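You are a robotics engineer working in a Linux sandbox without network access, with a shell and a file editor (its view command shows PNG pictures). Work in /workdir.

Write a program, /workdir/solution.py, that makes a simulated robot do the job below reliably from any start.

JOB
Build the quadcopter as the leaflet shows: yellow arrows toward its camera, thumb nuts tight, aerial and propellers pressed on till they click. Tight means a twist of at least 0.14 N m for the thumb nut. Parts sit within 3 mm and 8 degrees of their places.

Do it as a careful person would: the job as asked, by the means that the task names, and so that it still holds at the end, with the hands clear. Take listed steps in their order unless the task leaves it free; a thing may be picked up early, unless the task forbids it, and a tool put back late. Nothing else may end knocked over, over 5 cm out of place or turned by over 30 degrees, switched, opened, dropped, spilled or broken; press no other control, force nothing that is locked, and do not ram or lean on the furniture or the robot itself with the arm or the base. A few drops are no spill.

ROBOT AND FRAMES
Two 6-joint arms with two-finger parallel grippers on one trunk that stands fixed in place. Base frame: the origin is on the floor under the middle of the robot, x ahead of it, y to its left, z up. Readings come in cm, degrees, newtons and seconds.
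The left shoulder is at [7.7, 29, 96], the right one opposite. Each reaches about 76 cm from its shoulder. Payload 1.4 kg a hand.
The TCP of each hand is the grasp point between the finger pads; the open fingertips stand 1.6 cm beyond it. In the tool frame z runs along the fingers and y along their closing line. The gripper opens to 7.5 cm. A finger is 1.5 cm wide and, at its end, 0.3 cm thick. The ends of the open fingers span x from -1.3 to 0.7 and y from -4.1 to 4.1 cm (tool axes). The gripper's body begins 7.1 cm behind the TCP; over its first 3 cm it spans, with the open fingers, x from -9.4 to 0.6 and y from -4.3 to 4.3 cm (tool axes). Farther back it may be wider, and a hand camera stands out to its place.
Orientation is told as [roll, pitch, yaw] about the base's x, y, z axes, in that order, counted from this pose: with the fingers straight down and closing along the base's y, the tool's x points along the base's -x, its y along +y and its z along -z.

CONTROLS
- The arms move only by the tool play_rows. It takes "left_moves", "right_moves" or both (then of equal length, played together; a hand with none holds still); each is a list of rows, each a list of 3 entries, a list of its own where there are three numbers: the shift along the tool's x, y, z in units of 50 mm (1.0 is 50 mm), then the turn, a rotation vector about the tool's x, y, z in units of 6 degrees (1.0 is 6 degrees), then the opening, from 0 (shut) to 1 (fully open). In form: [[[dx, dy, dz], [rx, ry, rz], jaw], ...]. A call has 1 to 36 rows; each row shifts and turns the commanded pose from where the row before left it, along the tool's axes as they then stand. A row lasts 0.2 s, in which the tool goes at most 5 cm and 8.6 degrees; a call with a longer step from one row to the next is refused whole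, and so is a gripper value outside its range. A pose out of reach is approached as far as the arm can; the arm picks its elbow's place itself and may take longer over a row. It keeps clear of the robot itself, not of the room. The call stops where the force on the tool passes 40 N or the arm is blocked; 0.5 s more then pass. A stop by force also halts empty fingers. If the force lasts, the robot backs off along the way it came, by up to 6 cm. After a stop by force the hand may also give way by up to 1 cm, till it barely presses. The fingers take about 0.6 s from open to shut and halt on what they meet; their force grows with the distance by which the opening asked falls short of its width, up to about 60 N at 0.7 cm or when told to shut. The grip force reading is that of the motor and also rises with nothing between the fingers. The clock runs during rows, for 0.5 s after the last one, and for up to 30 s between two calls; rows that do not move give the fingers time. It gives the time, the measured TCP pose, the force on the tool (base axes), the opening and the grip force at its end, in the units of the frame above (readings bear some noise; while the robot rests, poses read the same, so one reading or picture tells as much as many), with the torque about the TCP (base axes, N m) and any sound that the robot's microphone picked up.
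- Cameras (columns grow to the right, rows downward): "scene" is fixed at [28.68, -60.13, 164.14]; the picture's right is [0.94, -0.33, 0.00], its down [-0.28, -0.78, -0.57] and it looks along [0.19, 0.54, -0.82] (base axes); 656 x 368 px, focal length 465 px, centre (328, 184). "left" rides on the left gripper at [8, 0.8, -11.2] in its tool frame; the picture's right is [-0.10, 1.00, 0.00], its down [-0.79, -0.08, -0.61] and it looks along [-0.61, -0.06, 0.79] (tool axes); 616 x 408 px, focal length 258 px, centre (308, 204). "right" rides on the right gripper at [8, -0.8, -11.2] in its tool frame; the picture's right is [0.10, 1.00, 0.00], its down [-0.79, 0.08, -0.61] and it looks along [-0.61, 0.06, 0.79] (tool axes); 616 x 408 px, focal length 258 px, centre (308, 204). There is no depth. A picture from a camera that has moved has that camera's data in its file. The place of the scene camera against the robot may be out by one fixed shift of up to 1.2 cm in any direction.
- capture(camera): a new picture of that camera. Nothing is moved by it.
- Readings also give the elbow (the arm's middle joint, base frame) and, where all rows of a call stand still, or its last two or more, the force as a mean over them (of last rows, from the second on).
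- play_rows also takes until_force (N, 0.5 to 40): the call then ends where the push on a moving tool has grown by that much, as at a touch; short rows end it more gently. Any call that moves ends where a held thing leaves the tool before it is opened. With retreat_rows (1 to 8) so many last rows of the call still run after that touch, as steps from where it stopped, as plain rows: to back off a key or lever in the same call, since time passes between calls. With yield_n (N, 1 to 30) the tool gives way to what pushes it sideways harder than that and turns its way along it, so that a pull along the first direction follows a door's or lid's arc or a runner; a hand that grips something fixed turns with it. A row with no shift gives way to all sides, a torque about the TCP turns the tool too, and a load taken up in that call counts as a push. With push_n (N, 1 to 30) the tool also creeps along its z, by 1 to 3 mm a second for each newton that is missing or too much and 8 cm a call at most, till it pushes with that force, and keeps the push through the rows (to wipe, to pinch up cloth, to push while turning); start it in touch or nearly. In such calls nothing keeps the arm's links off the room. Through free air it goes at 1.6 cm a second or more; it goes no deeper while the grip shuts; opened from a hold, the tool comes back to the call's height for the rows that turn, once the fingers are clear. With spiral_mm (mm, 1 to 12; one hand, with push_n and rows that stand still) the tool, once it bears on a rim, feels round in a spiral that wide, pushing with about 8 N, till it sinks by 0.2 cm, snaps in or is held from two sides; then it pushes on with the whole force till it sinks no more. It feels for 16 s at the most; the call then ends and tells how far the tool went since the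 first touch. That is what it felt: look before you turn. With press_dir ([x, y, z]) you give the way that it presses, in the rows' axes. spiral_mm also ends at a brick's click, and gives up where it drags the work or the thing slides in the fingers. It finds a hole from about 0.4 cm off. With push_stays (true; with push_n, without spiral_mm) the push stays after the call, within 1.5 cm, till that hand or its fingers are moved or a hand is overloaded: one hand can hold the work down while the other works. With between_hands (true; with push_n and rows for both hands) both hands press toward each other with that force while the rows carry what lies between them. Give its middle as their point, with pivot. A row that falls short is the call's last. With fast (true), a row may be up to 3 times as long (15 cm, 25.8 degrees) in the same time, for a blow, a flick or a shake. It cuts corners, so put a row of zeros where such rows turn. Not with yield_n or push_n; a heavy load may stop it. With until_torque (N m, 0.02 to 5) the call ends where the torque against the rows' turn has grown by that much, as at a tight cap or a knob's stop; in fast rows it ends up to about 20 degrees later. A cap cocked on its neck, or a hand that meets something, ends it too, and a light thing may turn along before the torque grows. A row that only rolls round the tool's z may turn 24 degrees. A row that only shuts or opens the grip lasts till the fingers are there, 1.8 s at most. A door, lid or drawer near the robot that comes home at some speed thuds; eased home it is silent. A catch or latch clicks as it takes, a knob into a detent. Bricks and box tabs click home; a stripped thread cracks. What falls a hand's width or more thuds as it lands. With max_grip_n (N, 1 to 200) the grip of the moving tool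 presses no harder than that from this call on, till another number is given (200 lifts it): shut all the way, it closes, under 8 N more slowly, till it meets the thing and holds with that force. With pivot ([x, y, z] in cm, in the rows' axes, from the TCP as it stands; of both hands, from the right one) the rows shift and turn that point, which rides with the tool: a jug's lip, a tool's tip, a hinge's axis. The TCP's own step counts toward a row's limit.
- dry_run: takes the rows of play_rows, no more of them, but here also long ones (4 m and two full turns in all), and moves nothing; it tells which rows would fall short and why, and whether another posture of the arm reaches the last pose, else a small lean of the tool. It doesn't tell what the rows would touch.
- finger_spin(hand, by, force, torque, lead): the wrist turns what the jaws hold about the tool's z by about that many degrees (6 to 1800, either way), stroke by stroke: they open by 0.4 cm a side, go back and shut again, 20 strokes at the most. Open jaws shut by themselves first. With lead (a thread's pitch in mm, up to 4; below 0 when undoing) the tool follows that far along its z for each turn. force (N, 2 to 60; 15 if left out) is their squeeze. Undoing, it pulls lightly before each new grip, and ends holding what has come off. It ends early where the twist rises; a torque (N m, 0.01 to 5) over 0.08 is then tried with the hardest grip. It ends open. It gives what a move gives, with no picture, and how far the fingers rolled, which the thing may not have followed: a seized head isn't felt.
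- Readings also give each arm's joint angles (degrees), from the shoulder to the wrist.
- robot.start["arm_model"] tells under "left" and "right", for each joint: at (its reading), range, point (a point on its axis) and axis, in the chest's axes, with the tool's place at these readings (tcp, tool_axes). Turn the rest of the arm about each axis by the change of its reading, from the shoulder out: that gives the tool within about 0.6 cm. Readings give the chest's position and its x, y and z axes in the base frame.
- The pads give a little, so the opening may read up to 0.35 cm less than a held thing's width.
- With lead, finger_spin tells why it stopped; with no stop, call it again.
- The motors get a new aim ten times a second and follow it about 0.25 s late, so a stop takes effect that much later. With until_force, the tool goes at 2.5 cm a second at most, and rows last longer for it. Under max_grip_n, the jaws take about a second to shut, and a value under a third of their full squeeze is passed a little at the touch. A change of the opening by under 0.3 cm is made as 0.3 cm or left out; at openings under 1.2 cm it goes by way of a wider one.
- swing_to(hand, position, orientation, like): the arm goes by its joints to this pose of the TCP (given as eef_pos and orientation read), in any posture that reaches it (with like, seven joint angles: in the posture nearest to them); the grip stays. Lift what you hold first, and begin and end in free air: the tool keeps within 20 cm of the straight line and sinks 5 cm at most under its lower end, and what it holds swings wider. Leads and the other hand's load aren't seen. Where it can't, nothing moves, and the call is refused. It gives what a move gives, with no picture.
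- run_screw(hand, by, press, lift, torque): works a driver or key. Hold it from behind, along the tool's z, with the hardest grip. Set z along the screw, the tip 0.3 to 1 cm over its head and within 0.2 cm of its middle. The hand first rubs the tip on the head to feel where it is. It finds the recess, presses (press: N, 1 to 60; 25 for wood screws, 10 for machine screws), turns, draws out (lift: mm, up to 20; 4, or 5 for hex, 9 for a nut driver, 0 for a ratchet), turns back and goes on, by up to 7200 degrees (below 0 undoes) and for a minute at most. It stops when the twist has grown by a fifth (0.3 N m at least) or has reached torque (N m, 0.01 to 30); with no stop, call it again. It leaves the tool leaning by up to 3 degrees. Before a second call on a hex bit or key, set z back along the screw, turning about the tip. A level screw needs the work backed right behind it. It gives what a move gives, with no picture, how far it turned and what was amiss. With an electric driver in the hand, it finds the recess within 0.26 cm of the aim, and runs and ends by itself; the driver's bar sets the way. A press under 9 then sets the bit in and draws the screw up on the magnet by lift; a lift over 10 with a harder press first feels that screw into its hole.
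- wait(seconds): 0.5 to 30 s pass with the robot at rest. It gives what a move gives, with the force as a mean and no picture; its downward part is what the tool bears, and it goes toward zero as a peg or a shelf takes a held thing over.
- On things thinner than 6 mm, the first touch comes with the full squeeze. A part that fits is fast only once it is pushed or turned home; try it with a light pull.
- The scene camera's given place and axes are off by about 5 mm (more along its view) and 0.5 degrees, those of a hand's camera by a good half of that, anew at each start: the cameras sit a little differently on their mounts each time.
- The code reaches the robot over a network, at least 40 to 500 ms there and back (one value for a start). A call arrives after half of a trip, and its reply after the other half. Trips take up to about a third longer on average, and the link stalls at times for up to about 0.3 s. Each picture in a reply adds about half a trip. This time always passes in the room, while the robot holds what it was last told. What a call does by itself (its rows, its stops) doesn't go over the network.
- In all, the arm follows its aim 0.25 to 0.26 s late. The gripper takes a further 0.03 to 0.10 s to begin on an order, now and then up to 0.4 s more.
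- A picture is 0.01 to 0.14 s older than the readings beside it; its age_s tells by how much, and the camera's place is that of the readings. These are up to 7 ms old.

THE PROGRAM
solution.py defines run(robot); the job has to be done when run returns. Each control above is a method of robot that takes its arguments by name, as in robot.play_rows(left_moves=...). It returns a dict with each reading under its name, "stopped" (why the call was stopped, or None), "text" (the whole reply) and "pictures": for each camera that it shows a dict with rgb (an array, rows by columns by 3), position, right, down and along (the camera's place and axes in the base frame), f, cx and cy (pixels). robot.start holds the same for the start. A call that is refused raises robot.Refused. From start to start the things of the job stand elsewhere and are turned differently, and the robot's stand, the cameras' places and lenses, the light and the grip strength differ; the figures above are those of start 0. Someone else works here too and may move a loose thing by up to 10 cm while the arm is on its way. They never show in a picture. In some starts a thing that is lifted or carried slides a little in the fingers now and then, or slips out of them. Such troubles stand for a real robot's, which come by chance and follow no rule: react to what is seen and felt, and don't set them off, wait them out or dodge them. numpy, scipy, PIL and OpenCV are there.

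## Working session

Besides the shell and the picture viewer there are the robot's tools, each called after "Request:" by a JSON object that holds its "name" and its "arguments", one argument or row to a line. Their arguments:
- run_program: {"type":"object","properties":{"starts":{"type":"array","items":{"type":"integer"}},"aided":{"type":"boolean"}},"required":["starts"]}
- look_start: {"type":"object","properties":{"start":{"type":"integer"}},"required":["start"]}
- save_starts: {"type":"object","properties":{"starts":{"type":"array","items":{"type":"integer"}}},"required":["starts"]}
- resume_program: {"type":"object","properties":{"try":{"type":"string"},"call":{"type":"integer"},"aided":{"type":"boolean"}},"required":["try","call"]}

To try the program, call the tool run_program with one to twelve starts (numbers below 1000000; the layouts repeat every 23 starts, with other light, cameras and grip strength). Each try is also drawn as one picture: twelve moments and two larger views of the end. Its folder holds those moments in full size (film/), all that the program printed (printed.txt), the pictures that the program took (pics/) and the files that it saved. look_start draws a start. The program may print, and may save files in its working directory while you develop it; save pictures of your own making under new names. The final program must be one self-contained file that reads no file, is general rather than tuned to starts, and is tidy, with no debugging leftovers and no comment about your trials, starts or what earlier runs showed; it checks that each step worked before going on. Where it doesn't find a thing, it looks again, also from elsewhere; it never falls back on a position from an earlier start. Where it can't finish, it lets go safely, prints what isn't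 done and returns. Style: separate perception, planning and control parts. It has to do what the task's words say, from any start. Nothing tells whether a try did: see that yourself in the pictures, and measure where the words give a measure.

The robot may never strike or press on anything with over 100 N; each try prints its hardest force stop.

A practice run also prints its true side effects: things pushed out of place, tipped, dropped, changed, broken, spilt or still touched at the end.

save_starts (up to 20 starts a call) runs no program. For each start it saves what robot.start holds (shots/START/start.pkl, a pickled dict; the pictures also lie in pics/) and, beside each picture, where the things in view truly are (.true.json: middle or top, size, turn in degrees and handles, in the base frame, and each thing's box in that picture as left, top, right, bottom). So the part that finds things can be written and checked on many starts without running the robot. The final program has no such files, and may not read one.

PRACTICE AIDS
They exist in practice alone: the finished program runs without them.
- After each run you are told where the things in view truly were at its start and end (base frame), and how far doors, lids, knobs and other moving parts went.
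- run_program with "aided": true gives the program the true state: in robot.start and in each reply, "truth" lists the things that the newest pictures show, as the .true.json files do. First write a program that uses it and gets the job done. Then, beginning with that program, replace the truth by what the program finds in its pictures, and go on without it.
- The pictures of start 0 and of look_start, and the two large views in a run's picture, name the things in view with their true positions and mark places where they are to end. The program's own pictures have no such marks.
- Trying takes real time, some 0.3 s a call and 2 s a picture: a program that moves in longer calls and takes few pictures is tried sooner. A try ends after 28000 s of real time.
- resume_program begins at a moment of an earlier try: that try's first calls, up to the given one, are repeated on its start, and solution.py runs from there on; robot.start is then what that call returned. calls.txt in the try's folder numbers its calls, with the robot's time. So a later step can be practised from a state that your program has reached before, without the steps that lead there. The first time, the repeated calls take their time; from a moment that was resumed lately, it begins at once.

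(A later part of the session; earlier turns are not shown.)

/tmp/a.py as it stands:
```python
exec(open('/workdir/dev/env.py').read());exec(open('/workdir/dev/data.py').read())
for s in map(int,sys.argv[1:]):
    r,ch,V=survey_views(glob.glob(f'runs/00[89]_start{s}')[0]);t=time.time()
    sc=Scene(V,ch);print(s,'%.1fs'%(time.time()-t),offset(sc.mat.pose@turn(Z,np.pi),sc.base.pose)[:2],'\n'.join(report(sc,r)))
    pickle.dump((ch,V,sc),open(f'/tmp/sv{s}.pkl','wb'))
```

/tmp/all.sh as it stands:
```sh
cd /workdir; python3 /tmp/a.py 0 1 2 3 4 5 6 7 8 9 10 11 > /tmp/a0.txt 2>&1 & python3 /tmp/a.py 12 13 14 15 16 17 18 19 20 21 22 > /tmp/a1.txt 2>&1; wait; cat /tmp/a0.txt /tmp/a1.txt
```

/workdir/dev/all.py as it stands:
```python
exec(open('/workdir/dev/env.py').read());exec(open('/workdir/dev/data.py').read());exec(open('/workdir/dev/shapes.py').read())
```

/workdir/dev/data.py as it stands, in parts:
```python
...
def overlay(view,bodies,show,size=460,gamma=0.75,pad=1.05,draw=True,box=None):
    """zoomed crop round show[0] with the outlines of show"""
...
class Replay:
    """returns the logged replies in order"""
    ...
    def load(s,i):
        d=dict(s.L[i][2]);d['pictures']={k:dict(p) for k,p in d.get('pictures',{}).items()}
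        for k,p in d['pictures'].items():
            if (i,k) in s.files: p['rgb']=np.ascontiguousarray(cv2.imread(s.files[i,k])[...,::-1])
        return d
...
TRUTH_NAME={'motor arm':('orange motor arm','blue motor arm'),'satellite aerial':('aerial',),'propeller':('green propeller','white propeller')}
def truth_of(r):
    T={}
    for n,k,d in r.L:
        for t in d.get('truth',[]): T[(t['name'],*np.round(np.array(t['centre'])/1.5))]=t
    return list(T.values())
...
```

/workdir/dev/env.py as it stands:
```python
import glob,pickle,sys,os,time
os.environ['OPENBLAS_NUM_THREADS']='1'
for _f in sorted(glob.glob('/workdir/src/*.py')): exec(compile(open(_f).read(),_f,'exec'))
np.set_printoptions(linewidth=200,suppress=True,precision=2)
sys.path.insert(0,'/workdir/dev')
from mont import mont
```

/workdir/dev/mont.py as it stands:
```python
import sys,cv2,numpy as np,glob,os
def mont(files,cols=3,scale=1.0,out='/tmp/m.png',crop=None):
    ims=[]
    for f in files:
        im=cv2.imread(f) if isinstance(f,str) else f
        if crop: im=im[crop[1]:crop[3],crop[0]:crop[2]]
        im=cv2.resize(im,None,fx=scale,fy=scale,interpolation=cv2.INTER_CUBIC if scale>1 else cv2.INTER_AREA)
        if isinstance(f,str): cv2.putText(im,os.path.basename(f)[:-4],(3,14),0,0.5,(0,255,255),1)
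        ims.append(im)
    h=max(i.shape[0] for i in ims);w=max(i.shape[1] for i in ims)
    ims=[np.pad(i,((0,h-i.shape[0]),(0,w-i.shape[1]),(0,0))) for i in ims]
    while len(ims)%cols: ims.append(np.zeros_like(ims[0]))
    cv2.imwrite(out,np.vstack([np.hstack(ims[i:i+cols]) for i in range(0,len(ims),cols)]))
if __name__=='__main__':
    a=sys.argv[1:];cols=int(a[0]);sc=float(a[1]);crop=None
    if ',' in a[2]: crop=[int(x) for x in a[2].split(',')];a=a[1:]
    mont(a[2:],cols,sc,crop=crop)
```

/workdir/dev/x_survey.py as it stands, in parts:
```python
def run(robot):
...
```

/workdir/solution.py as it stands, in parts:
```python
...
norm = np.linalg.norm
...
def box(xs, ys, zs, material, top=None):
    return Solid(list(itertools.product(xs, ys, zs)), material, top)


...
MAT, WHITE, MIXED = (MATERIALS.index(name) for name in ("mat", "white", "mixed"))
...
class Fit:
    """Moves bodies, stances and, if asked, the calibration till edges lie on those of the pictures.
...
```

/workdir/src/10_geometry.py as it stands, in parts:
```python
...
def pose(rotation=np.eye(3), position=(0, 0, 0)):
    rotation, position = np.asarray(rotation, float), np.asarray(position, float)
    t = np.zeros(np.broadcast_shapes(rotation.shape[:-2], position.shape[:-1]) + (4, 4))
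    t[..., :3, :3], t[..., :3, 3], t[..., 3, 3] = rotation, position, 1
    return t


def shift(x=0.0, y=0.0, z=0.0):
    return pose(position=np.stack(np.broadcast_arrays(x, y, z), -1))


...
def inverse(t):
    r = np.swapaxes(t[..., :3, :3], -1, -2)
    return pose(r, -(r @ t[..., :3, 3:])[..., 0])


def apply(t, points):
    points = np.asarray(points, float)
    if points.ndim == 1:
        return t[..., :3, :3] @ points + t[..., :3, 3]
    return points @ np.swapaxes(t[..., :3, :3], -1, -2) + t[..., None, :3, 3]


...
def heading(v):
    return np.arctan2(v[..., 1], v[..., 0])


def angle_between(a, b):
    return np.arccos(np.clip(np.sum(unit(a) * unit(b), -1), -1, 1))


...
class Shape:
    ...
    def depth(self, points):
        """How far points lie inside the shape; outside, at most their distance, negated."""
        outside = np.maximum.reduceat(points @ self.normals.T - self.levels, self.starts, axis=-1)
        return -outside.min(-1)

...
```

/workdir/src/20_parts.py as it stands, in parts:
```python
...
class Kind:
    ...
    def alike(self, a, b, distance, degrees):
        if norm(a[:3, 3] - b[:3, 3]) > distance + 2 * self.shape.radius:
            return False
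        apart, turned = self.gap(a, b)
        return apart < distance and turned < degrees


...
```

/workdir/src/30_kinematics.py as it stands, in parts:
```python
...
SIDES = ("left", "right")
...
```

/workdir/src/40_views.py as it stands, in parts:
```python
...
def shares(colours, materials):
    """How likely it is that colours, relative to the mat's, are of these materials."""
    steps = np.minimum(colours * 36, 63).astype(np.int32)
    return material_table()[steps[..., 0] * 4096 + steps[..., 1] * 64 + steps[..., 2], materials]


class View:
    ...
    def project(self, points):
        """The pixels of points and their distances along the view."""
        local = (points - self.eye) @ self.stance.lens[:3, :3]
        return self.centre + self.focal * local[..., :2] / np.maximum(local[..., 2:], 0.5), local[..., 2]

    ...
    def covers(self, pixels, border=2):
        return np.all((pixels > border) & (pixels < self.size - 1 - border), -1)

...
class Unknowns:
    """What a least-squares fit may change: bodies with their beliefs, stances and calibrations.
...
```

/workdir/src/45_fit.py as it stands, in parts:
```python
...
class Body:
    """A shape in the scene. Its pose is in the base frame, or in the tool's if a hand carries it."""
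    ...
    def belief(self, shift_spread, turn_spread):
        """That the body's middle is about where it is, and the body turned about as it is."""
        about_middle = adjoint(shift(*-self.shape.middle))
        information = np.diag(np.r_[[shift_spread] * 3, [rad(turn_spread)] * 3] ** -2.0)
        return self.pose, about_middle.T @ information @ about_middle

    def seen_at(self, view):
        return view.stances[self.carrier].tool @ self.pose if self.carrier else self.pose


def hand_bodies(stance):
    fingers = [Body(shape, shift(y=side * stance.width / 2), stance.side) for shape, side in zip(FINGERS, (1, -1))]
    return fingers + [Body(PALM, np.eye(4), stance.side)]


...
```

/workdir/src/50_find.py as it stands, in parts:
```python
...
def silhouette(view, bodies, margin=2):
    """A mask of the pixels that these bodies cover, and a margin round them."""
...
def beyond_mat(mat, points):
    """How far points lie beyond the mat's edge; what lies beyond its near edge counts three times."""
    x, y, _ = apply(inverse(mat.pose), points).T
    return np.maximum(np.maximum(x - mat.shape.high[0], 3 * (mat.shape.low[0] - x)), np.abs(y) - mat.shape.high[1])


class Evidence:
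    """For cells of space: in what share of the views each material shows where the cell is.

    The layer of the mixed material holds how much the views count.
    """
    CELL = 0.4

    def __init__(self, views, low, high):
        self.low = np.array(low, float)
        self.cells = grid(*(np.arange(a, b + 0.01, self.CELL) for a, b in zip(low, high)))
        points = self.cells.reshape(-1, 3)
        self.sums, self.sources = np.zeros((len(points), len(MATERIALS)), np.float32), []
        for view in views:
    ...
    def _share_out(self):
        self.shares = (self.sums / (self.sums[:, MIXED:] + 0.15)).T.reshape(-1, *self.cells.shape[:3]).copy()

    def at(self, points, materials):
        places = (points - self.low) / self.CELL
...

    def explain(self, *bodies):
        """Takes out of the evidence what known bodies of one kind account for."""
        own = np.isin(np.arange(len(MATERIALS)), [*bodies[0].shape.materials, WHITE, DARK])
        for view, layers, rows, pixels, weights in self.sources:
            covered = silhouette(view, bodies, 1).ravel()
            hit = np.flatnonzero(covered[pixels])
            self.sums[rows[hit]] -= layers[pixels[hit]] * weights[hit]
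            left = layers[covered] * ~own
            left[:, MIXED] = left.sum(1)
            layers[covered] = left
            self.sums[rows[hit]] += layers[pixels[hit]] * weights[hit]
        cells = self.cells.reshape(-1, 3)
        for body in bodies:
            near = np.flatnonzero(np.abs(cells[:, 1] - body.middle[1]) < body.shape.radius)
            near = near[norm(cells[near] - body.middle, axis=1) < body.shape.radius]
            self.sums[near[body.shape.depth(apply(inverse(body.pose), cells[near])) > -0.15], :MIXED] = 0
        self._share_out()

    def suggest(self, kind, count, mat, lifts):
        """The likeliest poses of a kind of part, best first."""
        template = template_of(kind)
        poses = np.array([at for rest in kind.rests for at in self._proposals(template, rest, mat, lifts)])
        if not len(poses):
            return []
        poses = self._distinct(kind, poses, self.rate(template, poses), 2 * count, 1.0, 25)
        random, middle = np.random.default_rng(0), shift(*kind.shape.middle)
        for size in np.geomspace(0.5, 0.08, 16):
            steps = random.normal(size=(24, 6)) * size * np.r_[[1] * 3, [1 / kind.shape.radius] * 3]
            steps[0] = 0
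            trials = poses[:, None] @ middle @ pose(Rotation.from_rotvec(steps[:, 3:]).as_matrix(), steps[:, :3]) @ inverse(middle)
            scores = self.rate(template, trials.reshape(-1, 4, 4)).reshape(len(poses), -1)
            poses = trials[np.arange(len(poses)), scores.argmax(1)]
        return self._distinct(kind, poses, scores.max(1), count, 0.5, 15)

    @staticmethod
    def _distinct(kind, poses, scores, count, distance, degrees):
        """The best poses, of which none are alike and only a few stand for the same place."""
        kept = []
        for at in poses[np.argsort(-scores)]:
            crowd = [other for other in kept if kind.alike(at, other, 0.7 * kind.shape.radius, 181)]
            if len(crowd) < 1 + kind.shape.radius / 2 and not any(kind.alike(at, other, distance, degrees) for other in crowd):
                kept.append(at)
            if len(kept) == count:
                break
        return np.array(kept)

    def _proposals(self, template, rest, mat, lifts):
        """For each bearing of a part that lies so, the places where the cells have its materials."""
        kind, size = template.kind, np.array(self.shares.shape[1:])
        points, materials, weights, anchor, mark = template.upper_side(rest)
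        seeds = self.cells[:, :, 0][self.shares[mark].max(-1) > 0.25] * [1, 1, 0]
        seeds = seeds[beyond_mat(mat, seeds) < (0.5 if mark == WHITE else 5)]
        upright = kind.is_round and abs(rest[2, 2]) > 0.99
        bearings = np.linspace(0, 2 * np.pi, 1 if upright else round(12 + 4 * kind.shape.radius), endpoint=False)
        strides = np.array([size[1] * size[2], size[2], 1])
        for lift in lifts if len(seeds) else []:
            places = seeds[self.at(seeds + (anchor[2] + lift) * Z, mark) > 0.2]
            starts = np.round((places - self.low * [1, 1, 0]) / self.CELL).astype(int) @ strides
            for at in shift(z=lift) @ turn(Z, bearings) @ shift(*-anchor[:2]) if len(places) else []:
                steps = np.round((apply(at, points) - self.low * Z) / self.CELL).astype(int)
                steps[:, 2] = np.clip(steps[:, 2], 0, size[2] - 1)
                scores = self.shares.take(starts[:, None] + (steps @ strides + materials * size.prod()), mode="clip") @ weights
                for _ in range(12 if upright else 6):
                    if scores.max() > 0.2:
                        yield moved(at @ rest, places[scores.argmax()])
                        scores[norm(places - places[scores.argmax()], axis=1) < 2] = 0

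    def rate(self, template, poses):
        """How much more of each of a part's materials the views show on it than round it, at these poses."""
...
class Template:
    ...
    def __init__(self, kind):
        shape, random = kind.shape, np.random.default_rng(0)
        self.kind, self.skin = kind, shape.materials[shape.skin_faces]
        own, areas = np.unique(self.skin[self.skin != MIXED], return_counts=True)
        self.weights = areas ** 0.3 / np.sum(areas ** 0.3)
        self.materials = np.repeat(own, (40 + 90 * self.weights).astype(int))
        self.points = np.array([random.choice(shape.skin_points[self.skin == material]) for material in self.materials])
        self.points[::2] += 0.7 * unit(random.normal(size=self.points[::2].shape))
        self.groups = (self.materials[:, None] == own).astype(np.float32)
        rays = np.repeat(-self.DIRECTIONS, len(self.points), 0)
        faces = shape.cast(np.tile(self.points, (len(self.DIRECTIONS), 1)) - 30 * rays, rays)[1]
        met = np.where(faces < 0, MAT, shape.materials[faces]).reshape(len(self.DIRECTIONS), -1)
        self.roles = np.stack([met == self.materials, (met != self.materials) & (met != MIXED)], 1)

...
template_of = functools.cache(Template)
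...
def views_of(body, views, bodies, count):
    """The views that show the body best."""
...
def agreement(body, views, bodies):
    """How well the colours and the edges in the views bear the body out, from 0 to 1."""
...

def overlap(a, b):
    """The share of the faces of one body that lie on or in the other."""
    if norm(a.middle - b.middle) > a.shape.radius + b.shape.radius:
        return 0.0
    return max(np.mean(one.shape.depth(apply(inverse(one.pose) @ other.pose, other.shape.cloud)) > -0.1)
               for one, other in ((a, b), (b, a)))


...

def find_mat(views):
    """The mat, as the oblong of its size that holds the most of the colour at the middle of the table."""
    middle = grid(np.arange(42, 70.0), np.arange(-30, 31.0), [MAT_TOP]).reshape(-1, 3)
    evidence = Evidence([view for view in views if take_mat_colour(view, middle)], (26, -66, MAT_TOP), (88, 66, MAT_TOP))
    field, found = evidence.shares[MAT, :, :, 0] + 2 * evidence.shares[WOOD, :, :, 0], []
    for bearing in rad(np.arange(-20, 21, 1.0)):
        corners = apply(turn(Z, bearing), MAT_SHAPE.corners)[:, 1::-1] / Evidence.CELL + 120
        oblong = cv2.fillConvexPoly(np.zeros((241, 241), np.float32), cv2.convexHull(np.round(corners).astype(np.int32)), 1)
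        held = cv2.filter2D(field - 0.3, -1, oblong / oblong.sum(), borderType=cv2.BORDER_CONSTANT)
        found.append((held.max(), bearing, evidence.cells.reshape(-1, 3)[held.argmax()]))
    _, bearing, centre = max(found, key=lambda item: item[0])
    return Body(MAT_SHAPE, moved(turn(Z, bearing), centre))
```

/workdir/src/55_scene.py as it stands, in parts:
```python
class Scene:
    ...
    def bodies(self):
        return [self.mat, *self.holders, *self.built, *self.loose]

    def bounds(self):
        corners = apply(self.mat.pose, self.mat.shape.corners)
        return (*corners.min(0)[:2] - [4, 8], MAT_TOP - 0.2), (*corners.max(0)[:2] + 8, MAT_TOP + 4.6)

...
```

```bash
cd /workdir && python3 - <<'EOF'
p='src/50_find.py';s=open(p).read()
a=s.index('    def suggest(self');b=s.index('    @staticmethod\n    def _distinct')
s=s[:a]+'''    def suggest(self, kind, count, mat, lifts):
        """The likeliest poses of a kind of part, best first."""
        template = template_of(kind)
        poses = np.array([at for rest in kind.rests for at in self._proposals(template, rest, mat, lifts)])
        if not len(poses):
            return []
        poses = first = self._distinct(kind, poses, self.rate(template, poses), count, 0.7, 20)
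        random, middle = np.random.default_rng(0), shift(*kind.shape.middle)
        for size in np.geomspace(0.4, 0.08, 12):
            steps = random.normal(size=(24, 6)) * size * np.r_[[1] * 3, [1 / max(kind.shape.radius, 4)] * 3]
            steps[0] = 0
            trials = poses[:, None] @ middle @ pose(Rotation.from_rotvec(steps[:, 3:]).as_matrix(), steps[:, :3]) @ inverse(middle)
            scores = self.rate(template, trials.reshape(-1, 4, 4)).reshape(len(poses), -1)
            scores -= 0.3 * angle_between(trials[..., 2, :3], first[:, None, 2, :3]) ** 2
            poses = trials[np.arange(len(poses)), scores.argmax(1)]
        return self._distinct(kind, poses, scores.max(1), count, 0.4, 10)

'''+s[b:]
s=s.replace("if len(crowd) < 1 + kind.shape.radius / 2 and","if len(crowd) < 1 + kind.shape.radius and")
s=s.replace('''        own, areas = np.unique(self.skin[self.skin != MIXED], return_counts=True)
''','''        self.skin[np.bincount(self.skin)[self.skin] < 10] = MIXED
        own, areas = np.unique(self.skin[self.skin != MIXED], return_counts=True)
''')
s=s.replace("(40 + 90 * self.weights)","(40 + 160 * self.weights)")
a=s.index('def overlap(');b=s.index('def find_mat')
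s=s[:a]+'''def clash(a, b):
    """Whether two bodies claim the same space. A part may rest on a holder, or be put over its pin."""
    if norm(a.middle - b.middle) > a.shape.radius + b.shape.radius:
        return False
    depths = [one.shape.depth(apply(inverse(one.pose) @ other.pose, other.shape.cloud)) for one, other in ((b, a), (a, b))]
    return max(np.mean(d > -0.1) for d in (depths if b.kind else depths[:1])) > 0.2


def find(kind, wanted, evidence, views, bodies, lifts=(-0.5, 0, 0.4, 0.8)):
    """Up to so many parts of a kind that the views show besides the known bodies, with their agreement."""
    tried, found = [], []
    for at in evidence.suggest(kind, 16 + 4 * wanted, bodies[0], lifts):
        body = Body(kind.shape, at, kind=kind)
        sure = [other for score, other in found if score > 0.28]
        if len(sure) == wanted:
            break
        if any(clash(body, other) for other in sure):
            continue
        best = views_of(body, views, bodies + [body], 6)
        Fit(best, bodies + [body], Unknowns({body: body.belief(0.5, 10)}, [], [])).run(8, 5, 3, 3)
        tried.append((agreement(body, best, bodies + [body]), body))
        found = []
        for score, body in sorted(tried, key=lambda item: -item[0]):
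            if score > 0.15 and not any(clash(body, other) for other in bodies[1:] + [other for _, other in found]):
                found.append((score, body))
    found = found[:wanted]
    find.rest = [round(s, 2) for s, b in sorted(tried, key=lambda item: -item[0]) if not any(clash(b, o) for _, o in found)][:2]
    return found


'''+s[b:]
open(p,'w').write(s)
EOF
bash /tmp/all.sh
```

```text
0 23.3s [-0.98  0.03] powe 43/0 | oran 32/0 | blue 48/0 | cont 36/0 | gree 40/0 | thum 33/0 | spac 20/21 | aeri 41/0 | whit 15/12 MISSING
1 22.4s [-0.97  0.03] powe 40/0 | oran 25/2 | blue 44/0 | cont 27/8 | gree 46/0 | thum 36/0 | spac 17/8 E0.7 | aeri 41/0 | whit 15/11
2 23.4s [-0.98  0.05] powe 36/0 | oran 22/5 | blue 41/0 | cont 26/7 | gree 34/0 | thum 29/0 | spac 31/0 | aeri 33/0 | whit MISSING
3 21.3s [-0.95  0.02] powe 38/0 | oran 21/11 | blue 39/0 | cont 39/0 | gree 52/0 | thum 38/0 | spac 35/18 | aeri 37/0 | whit MISSING
4 22.0s [-0.98  0.02] powe 43/0 | oran 26/7 | blue 43/0 | cont 30/0 | gree 33/0 | thum 29/0 | spac 32/0 | aeri 34/0 | whit MISSING
5 22.9s [-0.99  0.04] powe 43/0 | oran 26/4 | blue 43/0 | cont 28/0 | gree 39/0 | thum 28/0 | spac 33/10 | aeri 31/0 | whit MISSING
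6 22.6s [-0.98  0.  ] powe 42/0 | oran 24/3 | blue 48/0 | cont 25/8 | gree 46/0 | thum 36/0 | spac 35/8 | aeri 39/0 | whit 17/15 MISSING
7 23.4s [-0.97  0.03] powe 41/0 | oran 26/0 | blue 43/0 | cont 19/9 | gree 44/0 E0.9 | thum 34/0 | spac 20/17 E0.5 | aeri 36/0 | whit MISSING
8 23.5s [-0.97  0.03] powe 36/0 | oran 24/6 | blue 38/0 | cont 30/0 | gree 41/0 | thum 32/0 | spac 18/10 | aeri 41/0 | whit MISSING
9 23.5s [-0.99  0.04] powe 44/0 | oran 26/9 | blue 44/0 | cont 37/0 | gree 52/0 | thum 30/0 | spac 30/8 | aeri 28/0 | whit 18/16
10 24.1s [-0.95  0.03] powe 34/0 | oran 28/0 | blue 39/0 | cont 22/4 | gree 42/0 | thum 33/0 | spac 19/16 E0.3 E0.5 | aeri 22/8 | whit MISSING
11 26.4s [-0.98  0.01] powe 33/0 | oran 20/7 | blue 38/0 | cont 35/0 | gree 40/0 | thum 26/2 | spac 25/14 MISSING | aeri 26/7 | whit MISSING
12 21.8s [-0.97  0.04] powe 45/0 | oran 24/7 | blue 39/0 | cont 32/0 | gree 38/0 | thum 31/0 | spac 33/6 | aeri 40/0 | whit MISSING
13 20.4s [-0.94 -0.01] powe 35/0 | oran 22/0 | blue 44/0 | cont MISSING | gree 33/0 E1.0 | thum 34/0 | spac 37/15 | aeri 40/0 | whit MISSING
14 22.8s [-0.97  0.03] powe 28/0 | oran 24/4 | blue 44/0 | cont 27/10 | gree 43/0 | thum 30/0 | spac 32/0 | aeri 42/0 | whit MISSING
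15 24.4s [-0.99  0.01] powe 39/0 | oran 21/7 | blue 39/0 | cont 30/0 | gree 33/0 | thum 22/5 | spac 30/0 | aeri 43/0 | whit MISSING
16 21.5s [-0.95  0.04] powe 36/0 | oran 23/6 | blue 46/0 | cont 30/0 | gree 42/0 | thum 36/0 | spac 35/0 | aeri 29/0 | whit MISSING
17 20.3s [-0.96  0.03] powe 41/0 | oran 31/0 | blue 46/0 | cont 30/0 | gree 54/0 | thum 35/0 | spac 19/26 E0.7 | aeri 37/0 | whit MISSING
18 21.8s [-0.97  0.02] powe 42/0 | oran 33/0 | blue 49/0 | cont MISSING | gree 36/0 | thum 33/0 | spac 37/6 | aeri 39/0 | whit MISSING
19 21.7s [-0.96  0.04] powe 44/0 | oran 25/5 | blue 41/0 | cont 27/13 | gree 42/0 | thum 31/0 | spac 34/0 | aeri 35/0 | whit MISSING
20 20.9s [-0.98  0.03] powe 40/0 | oran 30/0 | blue 48/0 | cont 27/4 | gree 47/0 | thum 34/0 | spac 34/11 | aeri 26/7 | whit MISSING
21 22.6s [-0.96  0.04] powe 44/0 | oran 25/0 | blue 41/0 | cont 36/0 | gree 49/0 | thum 27/1 | spac 21/17 | aeri 19/13 | whit MISSING
22 24.2s [-0.99  0.05] powe 37/0 | oran 25/6 | blue 38/0 | cont 30/0 | gree 49/0 | thum 25/2 | spac 29/8 | aeri 31/0 | whit MISSING
```

```bash
cd /workdir && cat > /tmp/c.py <<'EOF'
exec(open('/workdir/dev/env.py').read());exec(open('/workdir/dev/data.py').read())
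K={k.name:k for k in LOOSE_KINDS+[BASE]}
ims=[]
for a in sys.argv[1:]:
    s,name,*show=a.split(':');k=[v for n,v in K.items() if n.startswith(name)][0];show=list(map(int,show)) or [0]
    ch,V,sc=pickle.load(open(f'/tmp/sv{s}.pkl','rb'))
    for b in sc.bodies:
        if b.kind: b.kind=K[b.kind.name];b.shape=b.kind.shape
    r=Replay(glob.glob(f'runs/00[89]_start{s}')[0]);G=sc.mat.pose@inverse(shift(54.5+5*(sc.mat.pose[0,3]>57.5),5*round((sc.mat.pose[1,3]-2)/5)+2,75))
    print(a,[(apply(G,t['centre']),t['yaw'],t['tilt']) for t in truth_of(r) if k.name in TRUTH_NAME.get(t['name'],(t['name'],))])
    ev=Evidence(V,*sc.bounds());known=[sc.mat]+sc.holders;ev.explain(*sc.holders)
    for b in sc.built+sc.loose:
        if b.kind is not k and (b.kind is BASE or (k is not BASE and LOOSE_KINDS.index(b.kind)<LOOSE_KINDS.index(k))): ev.explain(b);known.append(b)
    SG=ev.suggest(k,16+4*k.count,sc.mat,(-.5,0,.4,.8))
    for n,(score,at) in enumerate(zip(ev.rate(template_of(k),SG),SG[:9])):
        b=Body(k.shape,at,kind=k);m=b.middle;best=views_of(b,V,known+[b],6)
        Fit(best,known+[b],Unknowns({b:b.belief(.5,10)},[],[])).run(8,5,3,3)
        print('  ',round(score,2),m,np.degrees(heading(at[:3,0])).round(),at[2,2].round(2),b.middle,b.pose[2,2].round(2),round(agreement(b,best,known+[b]),2),ev.rate(template_of(k),b.pose[None]))
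        if n in show: ims+=[overlay(v,known+[b],[b],size=300,pad=1.3) for v in (best*4)[:4]]
mont(ims,4,1)
EOF
python3 /tmp/c.py 11:white 4:white 17:spac 13:contr 18:contr
```

```text
11:white [(array([ 39.3, -34.7,  76.6]), -90.0, 0)]
   0.2 [74.19 45.08 76.13] -4.0 0.01 [74.37 45.14 76.14] -0.02 0.08 [0.19]
   0.2 [ 74.28 -22.37  75.57] 88.0 1.0 [ 74.1  -21.77  75.35] 0.98 0.14 [0.12]
   0.19 [73.79 45.07 76.47] -4.0 0.02 [74.3  45.17 76.2 ] -0.01 0.07 [0.18]
   0.19 [74.09 27.08 75.28] 76.0 0.07 [73.5  27.22 74.49] -0.25 0.06 [-0.14]
   0.19 [ 72.88 -29.13  75.86] 85.0 0.01 [ 73.32 -28.73  75.68] 0.39 0.08 [0.15]
   0.18 [ 74.33 -21.92  75.44] -84.0 1.0 [ 74.09 -21.36  75.4 ] 0.98 0.14 [0.14]
   0.18 [ 73.21 -37.37  75.55] 90.0 0.08 [ 73.37 -36.98  75.53] 0.32 0.08 [0.15]
   0.18 [73.59 26.78 75.8 ] 69.0 0.07 [74.19 26.98 74.48] -0.41 0.03 [-0.14]
   0.18 [ 73.21 -24.21  75.63] 83.0 0.09 [ 73.63 -23.65  75.46] 0.63 0.05 [0.12]
4:white [(array([ 37.16, -42.34,  75.8 ]), 89.0, 93)]
   0.22 [73.06 25.85 75.84] 85.0 0.08 [73.22 26.15 75.7 ] 0.36 0.12 [0.21]
   0.21 [ 73.65 -45.42  76.1 ] 89.0 0.08 [ 74.07 -45.08  75.87] 0.32 0.11 [0.16]
   0.21 [ 74.45 -45.19  75.32] 88.0 0.11 [ 74.2  -45.52  74.93] 0.12 0.01 [0.03]
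   0.21 [ 73.55 -46.82  76.12] 40.0 0.11 [ 74.05 -46.97  75.99] -0.04 0.05 [0.18]
   0.21 [73.34 24.71 75.48] 86.0 0.04 [73.27 24.76 75.65] 0.39 0.11 [0.19]
   0.2 [ 73.33 -45.93  75.93] 54.0 0.01 [ 73.04 -45.67  75.63] -0.34 0.05 [0.14]
   0.2 [ 73.11 -39.9   76.34] 64.0 0.02 [ 73.11 -38.9   75.99] -0.25 0.05 [0.1]
   0.19 [ 75.46 -49.65  75.95] -158.0 -0.02 [ 75.07 -49.94  75.28] 0.06 0.02 [-0.12]
   0.19 [ 74.74 -45.55  75.3 ] 58.0 -0.04 [ 74.42 -45.29  74.28] -0.14 0.03 [-0.07]
17:spac [(array([34.83, 16.27, 76.1 ]), 85.0, 0), (array([57.01, 32.2 , 76.1 ]), 12.0, 0), (array([49.51, 28.79, 76.1 ]), 144.0, 0), (array([38.04,  8.67, 76.1 ]), -170.0, 0)]
   0.58 [70.82 33.28 75.8 ] -107.0 0.25 [70.91 33.27 75.67] 0.21 0.1 [0.57]
   0.53 [70.34 32.95 75.94] -37.0 0.0 [70.45 32.86 75.76] 0.02 0.11 [0.49]
   0.51 [67.64 30.45 76.47] 1.0 0.01 [67.6  30.4  76.35] -0.29 0.06 [0.38]
   0.49 [34.78 16.21 76.12] -5.0 1.0 [34.75 16.24 76.11] 1.0 0.38 [0.48]
   0.49 [49.53 28.82 76.32] 2.0 1.0 [49.47 28.77 76.12] 1.0 0.43 [0.48]
   0.48 [69.93 32.51 76.15] -7.0 0.99 [69.91 32.76 76.37] 0.92 0.05 [0.44]
   0.47 [67.82 30.59 76.4 ] 151.0 -0.05 [67.93 30.68 76.5 ] -0.32 0.07 [0.44]
   0.45 [37.87  8.63 76.07] 112.0 0.04 [37.88  8.6  75.94] 0.14 0.15 [0.45]
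   0.45 [38.    8.65 76.03] -86.0 0.15 [37.98  8.67 75.73] -0.12 0.16 [0.43]
13:contr [(array([ 69.65, -43.16,  77.2 ]), 95.0, 11)]
   0.26 [ 31.65 -58.    78.26] 104.0 -0.91 [ 31.57 -58.05  78.37] -0.86 0.08 [0.19]
   0.27 [ 31.77 -57.95  77.51] 76.0 -0.97 [ 31.59 -58.33  77.25] -0.98 0.09 [0.25]
   0.24 [ 31.85 -58.14  77.61] 67.0 -0.9 [ 31.85 -58.06  77.38] -0.97 0.05 [0.22]
   0.24 [ 70.02 -42.75  76.87] -33.0 0.99 [ 69.99 -42.61  76.74] 0.99 0.08 [0.22]
   0.23 [ 69.78 -42.51  76.98] -19.0 1.0 [ 69.76 -42.65  76.99] 0.98 0.12 [0.18]
   0.23 [ 71.3  -41.76  76.77] -92.0 0.98 [ 71.33 -41.76  76.3 ] 0.94 0.09 [0.05]
   0.23 [ 71.29 -41.82  76.75] -100.0 0.99 [ 71.17 -41.86  76.47] 0.93 0.08 [-0.03]
   0.22 [ 72.01 -42.25  76.8 ] -137.0 0.99 [ 71.94 -42.01  76.51] 0.96 0.05 [0.08]
   0.19 [ 67.56 -43.09  75.62] -77.0 -0.94 [ 67.84 -43.55  75.65] -0.97 0.1 [0.16]
18:contr [(array([ 70.06, -32.25,  77.1 ]), 25.0, 11)]
   0.34 [ 70.16 -32.27  77.14] -67.0 0.99 [ 70.08 -32.35  77.18] 0.98 0.24 [0.33]
   0.3 [ 70.38 -32.22  76.94] -80.0 0.99 [ 70.07 -32.35  77.18] 0.98 0.24 [0.33]
   0.3 [ 71.12 -32.36  76.82] -119.0 0.98 [ 70.76 -32.5   76.66] 0.96 0.08 [0.09]
   0.28 [ 71.19 -31.96  76.75] -99.0 1.0 [ 70.55 -32.18  77.12] 0.99 0.1 [0.27]
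   0.28 [ 69.66 -32.58  77.35] -47.0 0.99 [ 69.73 -32.5   77.26] 0.99 0.14 [0.29]
   0.26 [ 69.68 -32.71  76.87] -22.0 1.0 [ 69.32 -32.86  77.1 ] 1.0 0.08 [0.25]
   0.23 [ 70.31 -31.9   76.1 ] -19.0 1.0 [ 70.4  -32.09  75.81] 0.98 0.06 [0.02]
   0.23 [ 66.21 -31.55  76.12] -72.0 -0.96 [ 66.52 -31.4   76.  ] -0.96 0.07 [0.21]
   0.22 [ 67.29 -30.34  75.62] -136.0 -0.95 [ 67.17 -30.59  75.64] -0.99 0.06 [0.16]
```

```bash
cd /workdir && python3 - <<'EOF'
p='src/50_find.py';s=open(p).read()
a=s.index('    def explain(self');b=s.index('    def suggest(self')
s=s[:a]+'''    def explain(self, *bodies):
        """Takes out of the evidence the pixels that known bodies cover."""
        for view, layers, rows, pixels, weights in self.sources:
            covered = silhouette(view, bodies, 1).ravel()
            hit = np.flatnonzero(covered[pixels])
            self.sums[rows[hit]] -= layers[pixels[hit]] * weights[hit]
            layers[covered] = 0
        self._share_out()

'''+s[b:]
s=s.replace('''.reshape(-1, *self.cells.shape[:3]).copy()
''','''.reshape(-1, *self.cells.shape[:3]).copy()
        self.shares[WHITE] = cv2.morphologyEx(self.shares[WHITE], cv2.MORPH_TOPHAT, np.ones((13, 13), np.uint8))
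''')
s=s.replace('''    The layer of the mixed material holds how much the views count.
''','''    The layer of the mixed material holds how much the views count. Wide white fields are left out.
''')
s=s.replace('''            crowd = [other for other in kept if kind.alike(at, other, 0.7 * kind.shape.radius, 181)]
''','''            crowd = [other for other in kept if abs(at[2, 2] - other[2, 2]) < 0.5 and kind.alike(at, other, 0.7 * kind.shape.radius, 181)]
''')
s=s.replace("seeds = seeds[beyond_mat(mat, seeds) < (0.5 if mark == WHITE else 5)]","seeds = seeds[beyond_mat(mat, seeds) < (1 if mark == WHITE else 5)]")
s=s.replace("Unknowns({body: body.belief(0.5, 10)}, [], [])).run(8, 5, 3, 3)","Unknowns({body: body.belief(0.5, 10)}, [], [])).run(round(5 + kind.shape.radius), 8, 5, 3)")
open(p,'w').write(s)
EOF
sed -i 's/run(8,5,3,3)/run(round(5+k.shape.radius),8,5,3)/' /tmp/c.py; bash /tmp/all.sh
```

```text
Traceback (most recent call last):
  File "/tmp/a.py", line 4, in <module>
    sc=Scene(V,ch);print(s,'%.1fs'%(time.time()-t),offset(sc.mat.pose@turn(Z,np.pi),sc.base.pose)[:2],'\n'.join(report(sc,r)))
  File "/workdir/src/55_scene.py", line 9, in __init__
    self.mat, self.holders, self.built, self.loose = find_mat(views), [], [], []
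                                                     ~~~~~~~~^^^^^^^
  File "/workdir/src/50_find.py", line 269, in find_mat
    evidence = Evidence([view for view in views if take_mat_colour(view, middle)], (26, -66, MAT_TOP), (88, 66, MAT_TOP))
  File "/workdir/src/50_find.py", line 62, in __init__
    self._share_out()
    ~~~~~~~~~~~~~~~^^
  File "/workdir/src/50_find.py", line 66, in _share_out
    self.shares[WHITE] = cv2.morphologyEx(self.shares[WHITE], cv2.MORPH_TOPHAT, np.ones((13, 13), np.uint8))
    ~~~~~~~~~~~^^^^^^^
ValueError: could not broadcast input array from shape (156,331) into shape (156,331,1)
Traceback (most recent call last):
  File "/tmp/a.py", line 4, in <module>
    sc=Scene(V,ch);print(s,'%.1fs'%(time.time()-t),offset(sc.mat.pose@turn(Z,np.pi),sc.base.pose)[:2],'\n'.join(report(sc,r)))
  File "/workdir/src/55_scene.py", line 9, in __init__
    self.mat, self.holders, self.built, self.loose = find_mat(views), [], [], []
                                                     ~~~~~~~~^^^^^^^
  File "/workdir/src/50_find.py", line 269, in find_mat
    evidence = Evidence([view for view in views if take_mat_colour(view, middle)], (26, -66, MAT_TOP), (88, 66, MAT_TOP))
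  File "/workdir/src/50_find.py", line 62, in __init__
    self._share_out()
    ~~~~~~~~~~~~~~~^^
  File "/workdir/src/50_find.py", line 66, in _share_out
    self.shares[WHITE] = cv2.morphologyEx(self.shares[WHITE], cv2.MORPH_TOPHAT, np.ones((13, 13), np.uint8))
    ~~~~~~~~~~~^^^^^^^
ValueError: could not broadcast input array from shape (156,331) into shape (156,331,1)
```

```bash
cd /workdir && sed -i 's/self.shares\[WHITE\] = cv2.morphologyEx(self.shares\[WHITE\], cv2.MORPH_TOPHAT, np.ones((13, 13), np.uint8))/self.shares[WHITE] = ndimage.white_tophat(self.shares[WHITE], (13, 13, 1))/' src/50_find.py; bash /tmp/all.sh
```

```text
0 20.9s [-0.98  0.03] powe 43/0 | oran 32/0 | blue 48/0 | cont 36/0 | gree 39/0 | thum 33/0 | spac 32/0 | aeri 41/0 | whit 29/0
1 21.2s [-0.97  0.04] powe 40/0 | oran 27/0 | blue 44/0 | cont 27/9 | gree 46/0 | thum 35/0 | spac 34/0 | aeri 41/0 | whit 39/0
2 25.6s [-0.98  0.05] powe 35/0 | oran 22/0 | blue 41/0 | cont 26/10 | gree 43/0 | thum 30/0 | spac 31/0 | aeri 33/0 | whit 32/0
3 19.8s [-0.95  0.03] powe 38/0 | oran 20/10 | blue 40/0 | cont 38/0 | gree 52/0 | thum 39/0 | spac 35/0 | aeri 36/0 | whit 34/0
4 20.0s [-0.98  0.03] powe 43/0 | oran 26/9 | blue 43/0 | cont 30/0 | gree 34/0 | thum 29/0 | spac 32/0 | aeri 34/0 | whit 32/0
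5 21.0s [-0.99  0.05] powe 43/0 | oran 26/4 | blue 43/0 | cont 28/0 | gree 39/0 | thum 28/0 | spac 32/0 | aeri 30/0 | whit 37/0
6 20.7s [-0.98  0.  ] powe 39/0 | oran 24/0 | blue 48/0 | cont 24/5 | gree 45/0 | thum 35/0 | spac 36/0 | aeri 39/0 | whit 30/0
7 22.9s [-0.97  0.03] powe 41/0 | oran 26/0 | blue 43/0 | cont 24/12 | gree 44/0 E0.9 | thum 35/0 | spac 31/0 | aeri 37/0 | whit 37/0
8 22.3s [-0.97  0.04] powe 36/0 | oran 24/0 | blue 38/0 | cont 31/0 | gree 41/0 | thum 32/0 | spac 33/0 | aeri 41/0 | whit 38/0
9 21.5s [-0.98  0.05] powe 43/0 | oran 26/6 | blue 44/0 | cont 38/0 | gree 52/0 | thum 30/0 | spac 29/0 | aeri 28/0 | whit 32/0
10 21.5s [-0.95  0.03] powe 34/0 | oran 28/0 | blue 39/0 | cont 22/8 | gree 42/0 | thum 33/0 | spac 20/0 | aeri 22/8 | whit 30/18
11 24.9s [-0.97  0.04] powe 33/0 | oran 20/0 | blue 38/0 | cont 35/0 | gree 40/0 | thum 26/0 | spac 25/0 | aeri 26/4 | whit 52/0
12 22.0s [-0.96  0.06] powe 45/0 | oran 24/7 | blue 39/0 | cont 32/0 | gree 38/0 | thum 31/0 | spac 33/0 | aeri 39/0 | whit 35/15
13 20.7s [-0.94  0.  ] powe 35/0 | oran 23/0 | blue 45/0 | cont 23/9 | gree 33/0 E1.1 | thum 34/0 | spac 36/0 | aeri 40/0 | whit 36/0
14 24.2s [-0.97  0.03] powe 28/0 | oran 24/0 | blue 43/0 | cont 27/12 | gree 42/0 | thum 31/0 | spac 32/0 | aeri 42/0 | whit 29/0
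15 22.7s [-0.99  0.01] powe 36/0 | oran 21/8 | blue 39/0 | cont 30/0 | gree 33/0 | thum 22/0 | spac 29/0 | aeri 43/0 | whit 27/15
16 20.1s [-0.96  0.06] powe 36/0 | oran 23/0 | blue 45/0 | cont 29/0 | gree 42/0 | thum 36/0 | spac 34/0 | aeri 29/0 | whit 45/0
17 19.1s [-0.96  0.03] powe 41/0 | oran 31/0 | blue 46/0 | cont 30/0 | gree 55/0 | thum 35/0 | spac 21/0 | aeri 37/0 | whit 38/5
18 20.4s [-0.97  0.02] powe 42/0 | oran 32/0 | blue 49/0 | cont 23/13 | gree 36/0 | thum 34/0 | spac 38/0 | aeri 38/0 | whit 38/0
19 21.3s [-0.96  0.04] powe 44/0 | oran 25/0 | blue 41/0 | cont 27/6 | gree 42/0 | thum 30/0 | spac 35/0 | aeri 35/0 | whit 36/17
20 21.3s [-0.98  0.05] powe 40/0 | oran 29/0 | blue 48/0 | cont 27/5 E2.5 | gree 47/0 | thum 35/0 | spac 34/0 | aeri 27/6 | whit 44/0
21 20.0s [-0.96  0.03] powe 44/0 | oran 25/0 | blue 41/0 | cont 36/0 | gree 50/0 | thum 28/0 | spac 32/0 | aeri 19/4 | whit 28/0
22 22.9s [-0.98  0.04] powe 37/0 | oran 25/5 | blue 38/0 | cont 29/0 | gree 47/0 | thum 30/0 | spac 28/0 | aeri 30/0 | whit 33/0
```

```bash
cd /workdir && cat >> dev/data.py <<'EOF'
KINDS={k.name:k for k in LOOSE_KINDS+[BASE]}
def load_scene(s):
    ch,V,sc=pickle.load(open(f'/tmp/sv{s}.pkl','rb'))
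    for b in sc.bodies:
        if b.kind: b.kind=KINDS[b.kind.name];b.shape=b.kind.shape
    return ch,V,sc
EOF
cat > /tmp/f.py <<'EOF'
exec(open('/workdir/dev/env.py').read());exec(open('/workdir/dev/data.py').read())
ims=[]
for a in sys.argv[1:]:
    s,name=a.split(':');ch,V,sc=load_scene(s)
    b=min([b for b in sc.loose if b.kind.name.startswith(name)],key=lambda b:sc.scores[b][0]);print(a,b.middle,b.pose[2,2],sc.scores[b])
    ims+=[overlay(v,sc.bodies,[b],size=260,pad=1.3) for v in (views_of(b,V,sc.bodies,6)*5)[:5]]
mont(ims,5,1)
EOF
python3 /tmp/f.py 10:spac 17:spac 20:contr 3:oran 21:aer
```

```text
10:spac [36.47 30.43 75.98] 0.7351635579422979 (0.20558268641214514, [])
17:spac [57.17 32.32 75.99] -0.8297226297173481 (0.21834434065736014, [])
20:contr [ 72.79 -25.18  74.25] -0.9755366122242918 (0.2744922575178179, [0.05, 0.04])
3:oran [69.6   7.06 76.96] 0.9865417774082554 (0.20501752639072854, [0.1, 0.09])
21:aer [75.24 -5.59 76.27] 0.2807816374559395 (0.19771484122031202, [0.04, 0.03])
```

View /tmp/m.png

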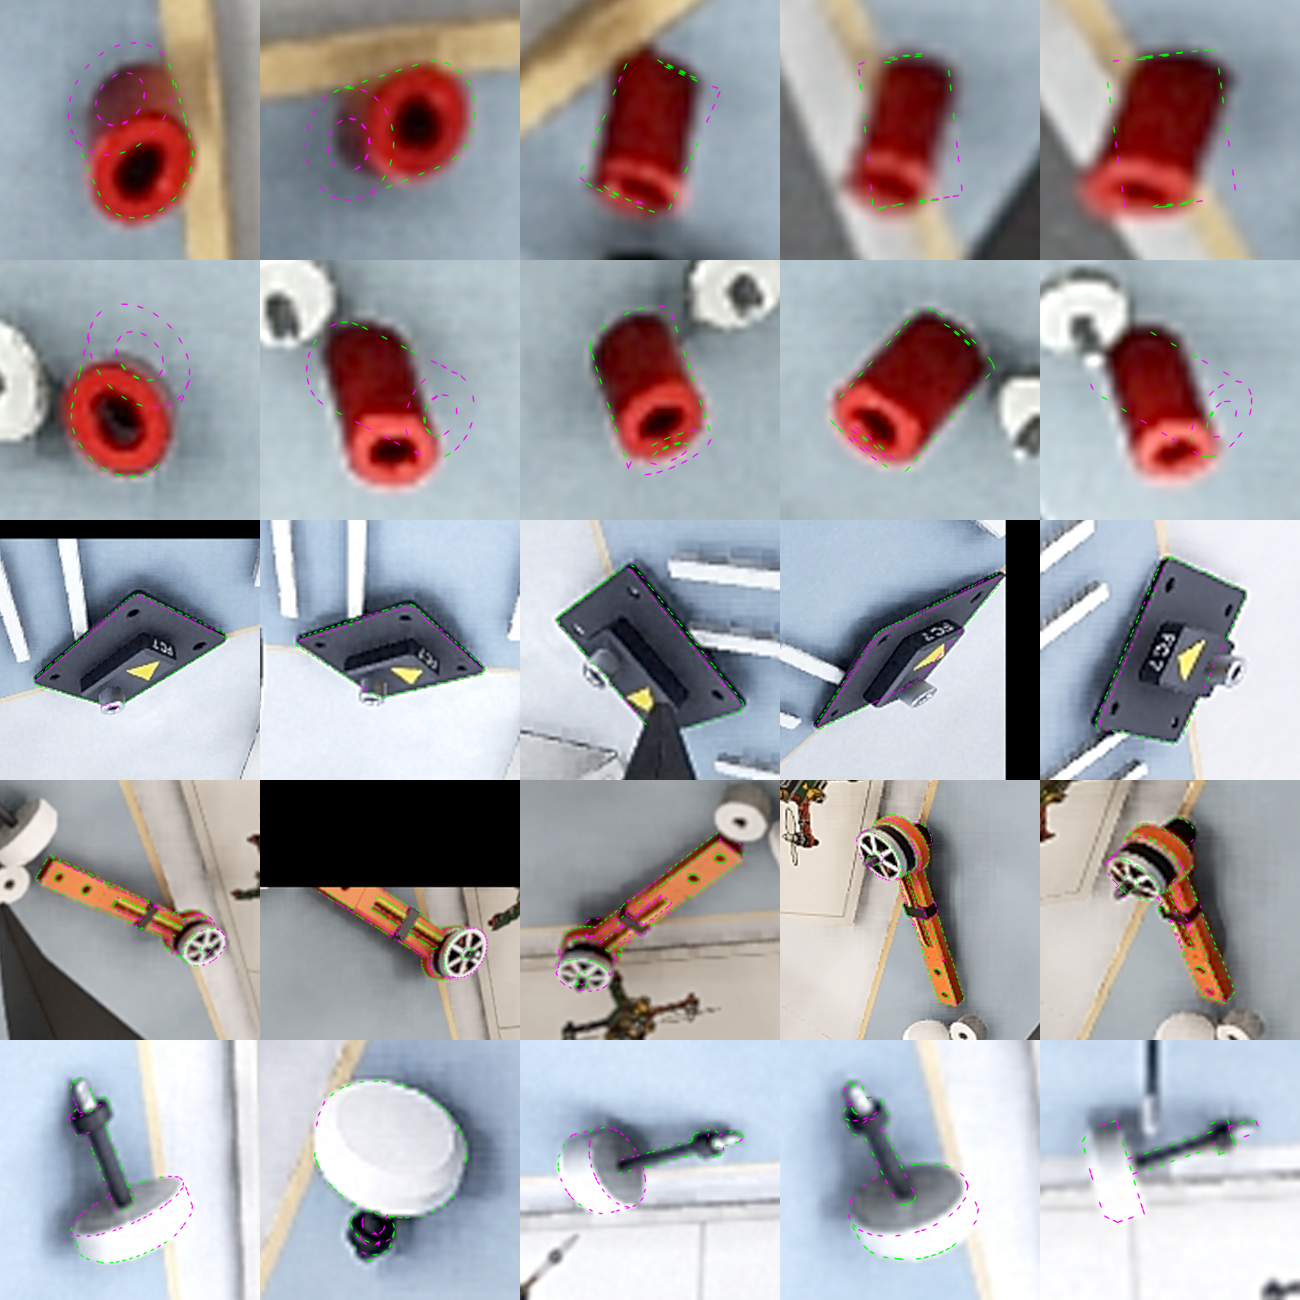

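```bash
cd /workdir && python3 - <<'EOF'
p='src/50_find.py';s=open(p).read()
s=s.replace("scores -= 0.3 * angle_between(","scores -= 2 / kind.shape.radius * angle_between(")
s=s.replace('''        tried.append((agreement(body, best, bodies + [body]), body))
''','''        if apply(body.pose, kind.shape.corners)[:, 2].min() > TABLE_TOP - 0.4:
            tried.append((agreement(body, best, bodies + [body]), body))
''')
open(p,'w').write(s)
EOF
(python3 /tmp/a.py 10 17 20 > /tmp/a0.txt 2>&1 &)
cat > /tmp/g.py <<'EOF'
exec(open('/workdir/dev/env.py').read());exec(open('/workdir/dev/data.py').read())
def wire(v,bodies,box,size=520):
    c,h=np.array(box[:2],float),box[2];k=size/2/h;M=np.array([[k,0,size/2-k*c[0]],[0,k,size/2-k*c[1]]])
    im=cv2.warpAffine(v.rgb[...,::-1].copy(),M,(size,size),flags=cv2.INTER_CUBIC);im=(255*(im/255.)**.55).astype(np.uint8)
    for b in bodies:
        p=v.project(apply(b.seen_at(v),b.shape.edge_points))[0]@M[:,:2].T+M[:,2]
        for q in p: cv2.circle(im,tuple((q*16).astype(int)),10,(0,255,0),-1,cv2.LINE_AA,4)
    return im
C=[]
for s in (0,1,3,4,5,6,7,8,9):
    ch,V,sc=load_scene(s)
    if s==0:
        ims=[wire(V[i],hand_bodies(V[i].stance)[:2],(308,230,130)) for i in (2,4)]
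    for v in V:
        o=v.stances[[k for k in SIDES if k!=v.side][0]];P=apply(o.tool,[[0,0,1.5],[-9,0,-8],[8,0,-11]]);px,z=v.project(P)
        if v.covers(px,5).all() and z.min()>5: C.append((z[0],v,o,px,s))
C.sort(key=lambda c:c[0]);print([(round(c[0]),c[4]) for c in C])
for z,v,o,px,s in C[:1]+C[len(C)//3:][:1]+C[len(C)//2:][:1]+C[-1:]:
    ims.append(wire(v,hand_bodies(o),(*px.mean(0),np.ptp(px,axis=0).max()*.8)))
mont(ims,3,1)
EOF
python3 /tmp/g.py
```

```text
[(46, 8), (46, 7), (46, 5), (46, 1), (46, 0), (46, 9), (46, 8), (47, 4), (47, 4), (47, 9), (47, 6), (47, 3), (47, 6), (48, 3), (48, 5), (48, 7), (48, 1), (48, 0)]
```

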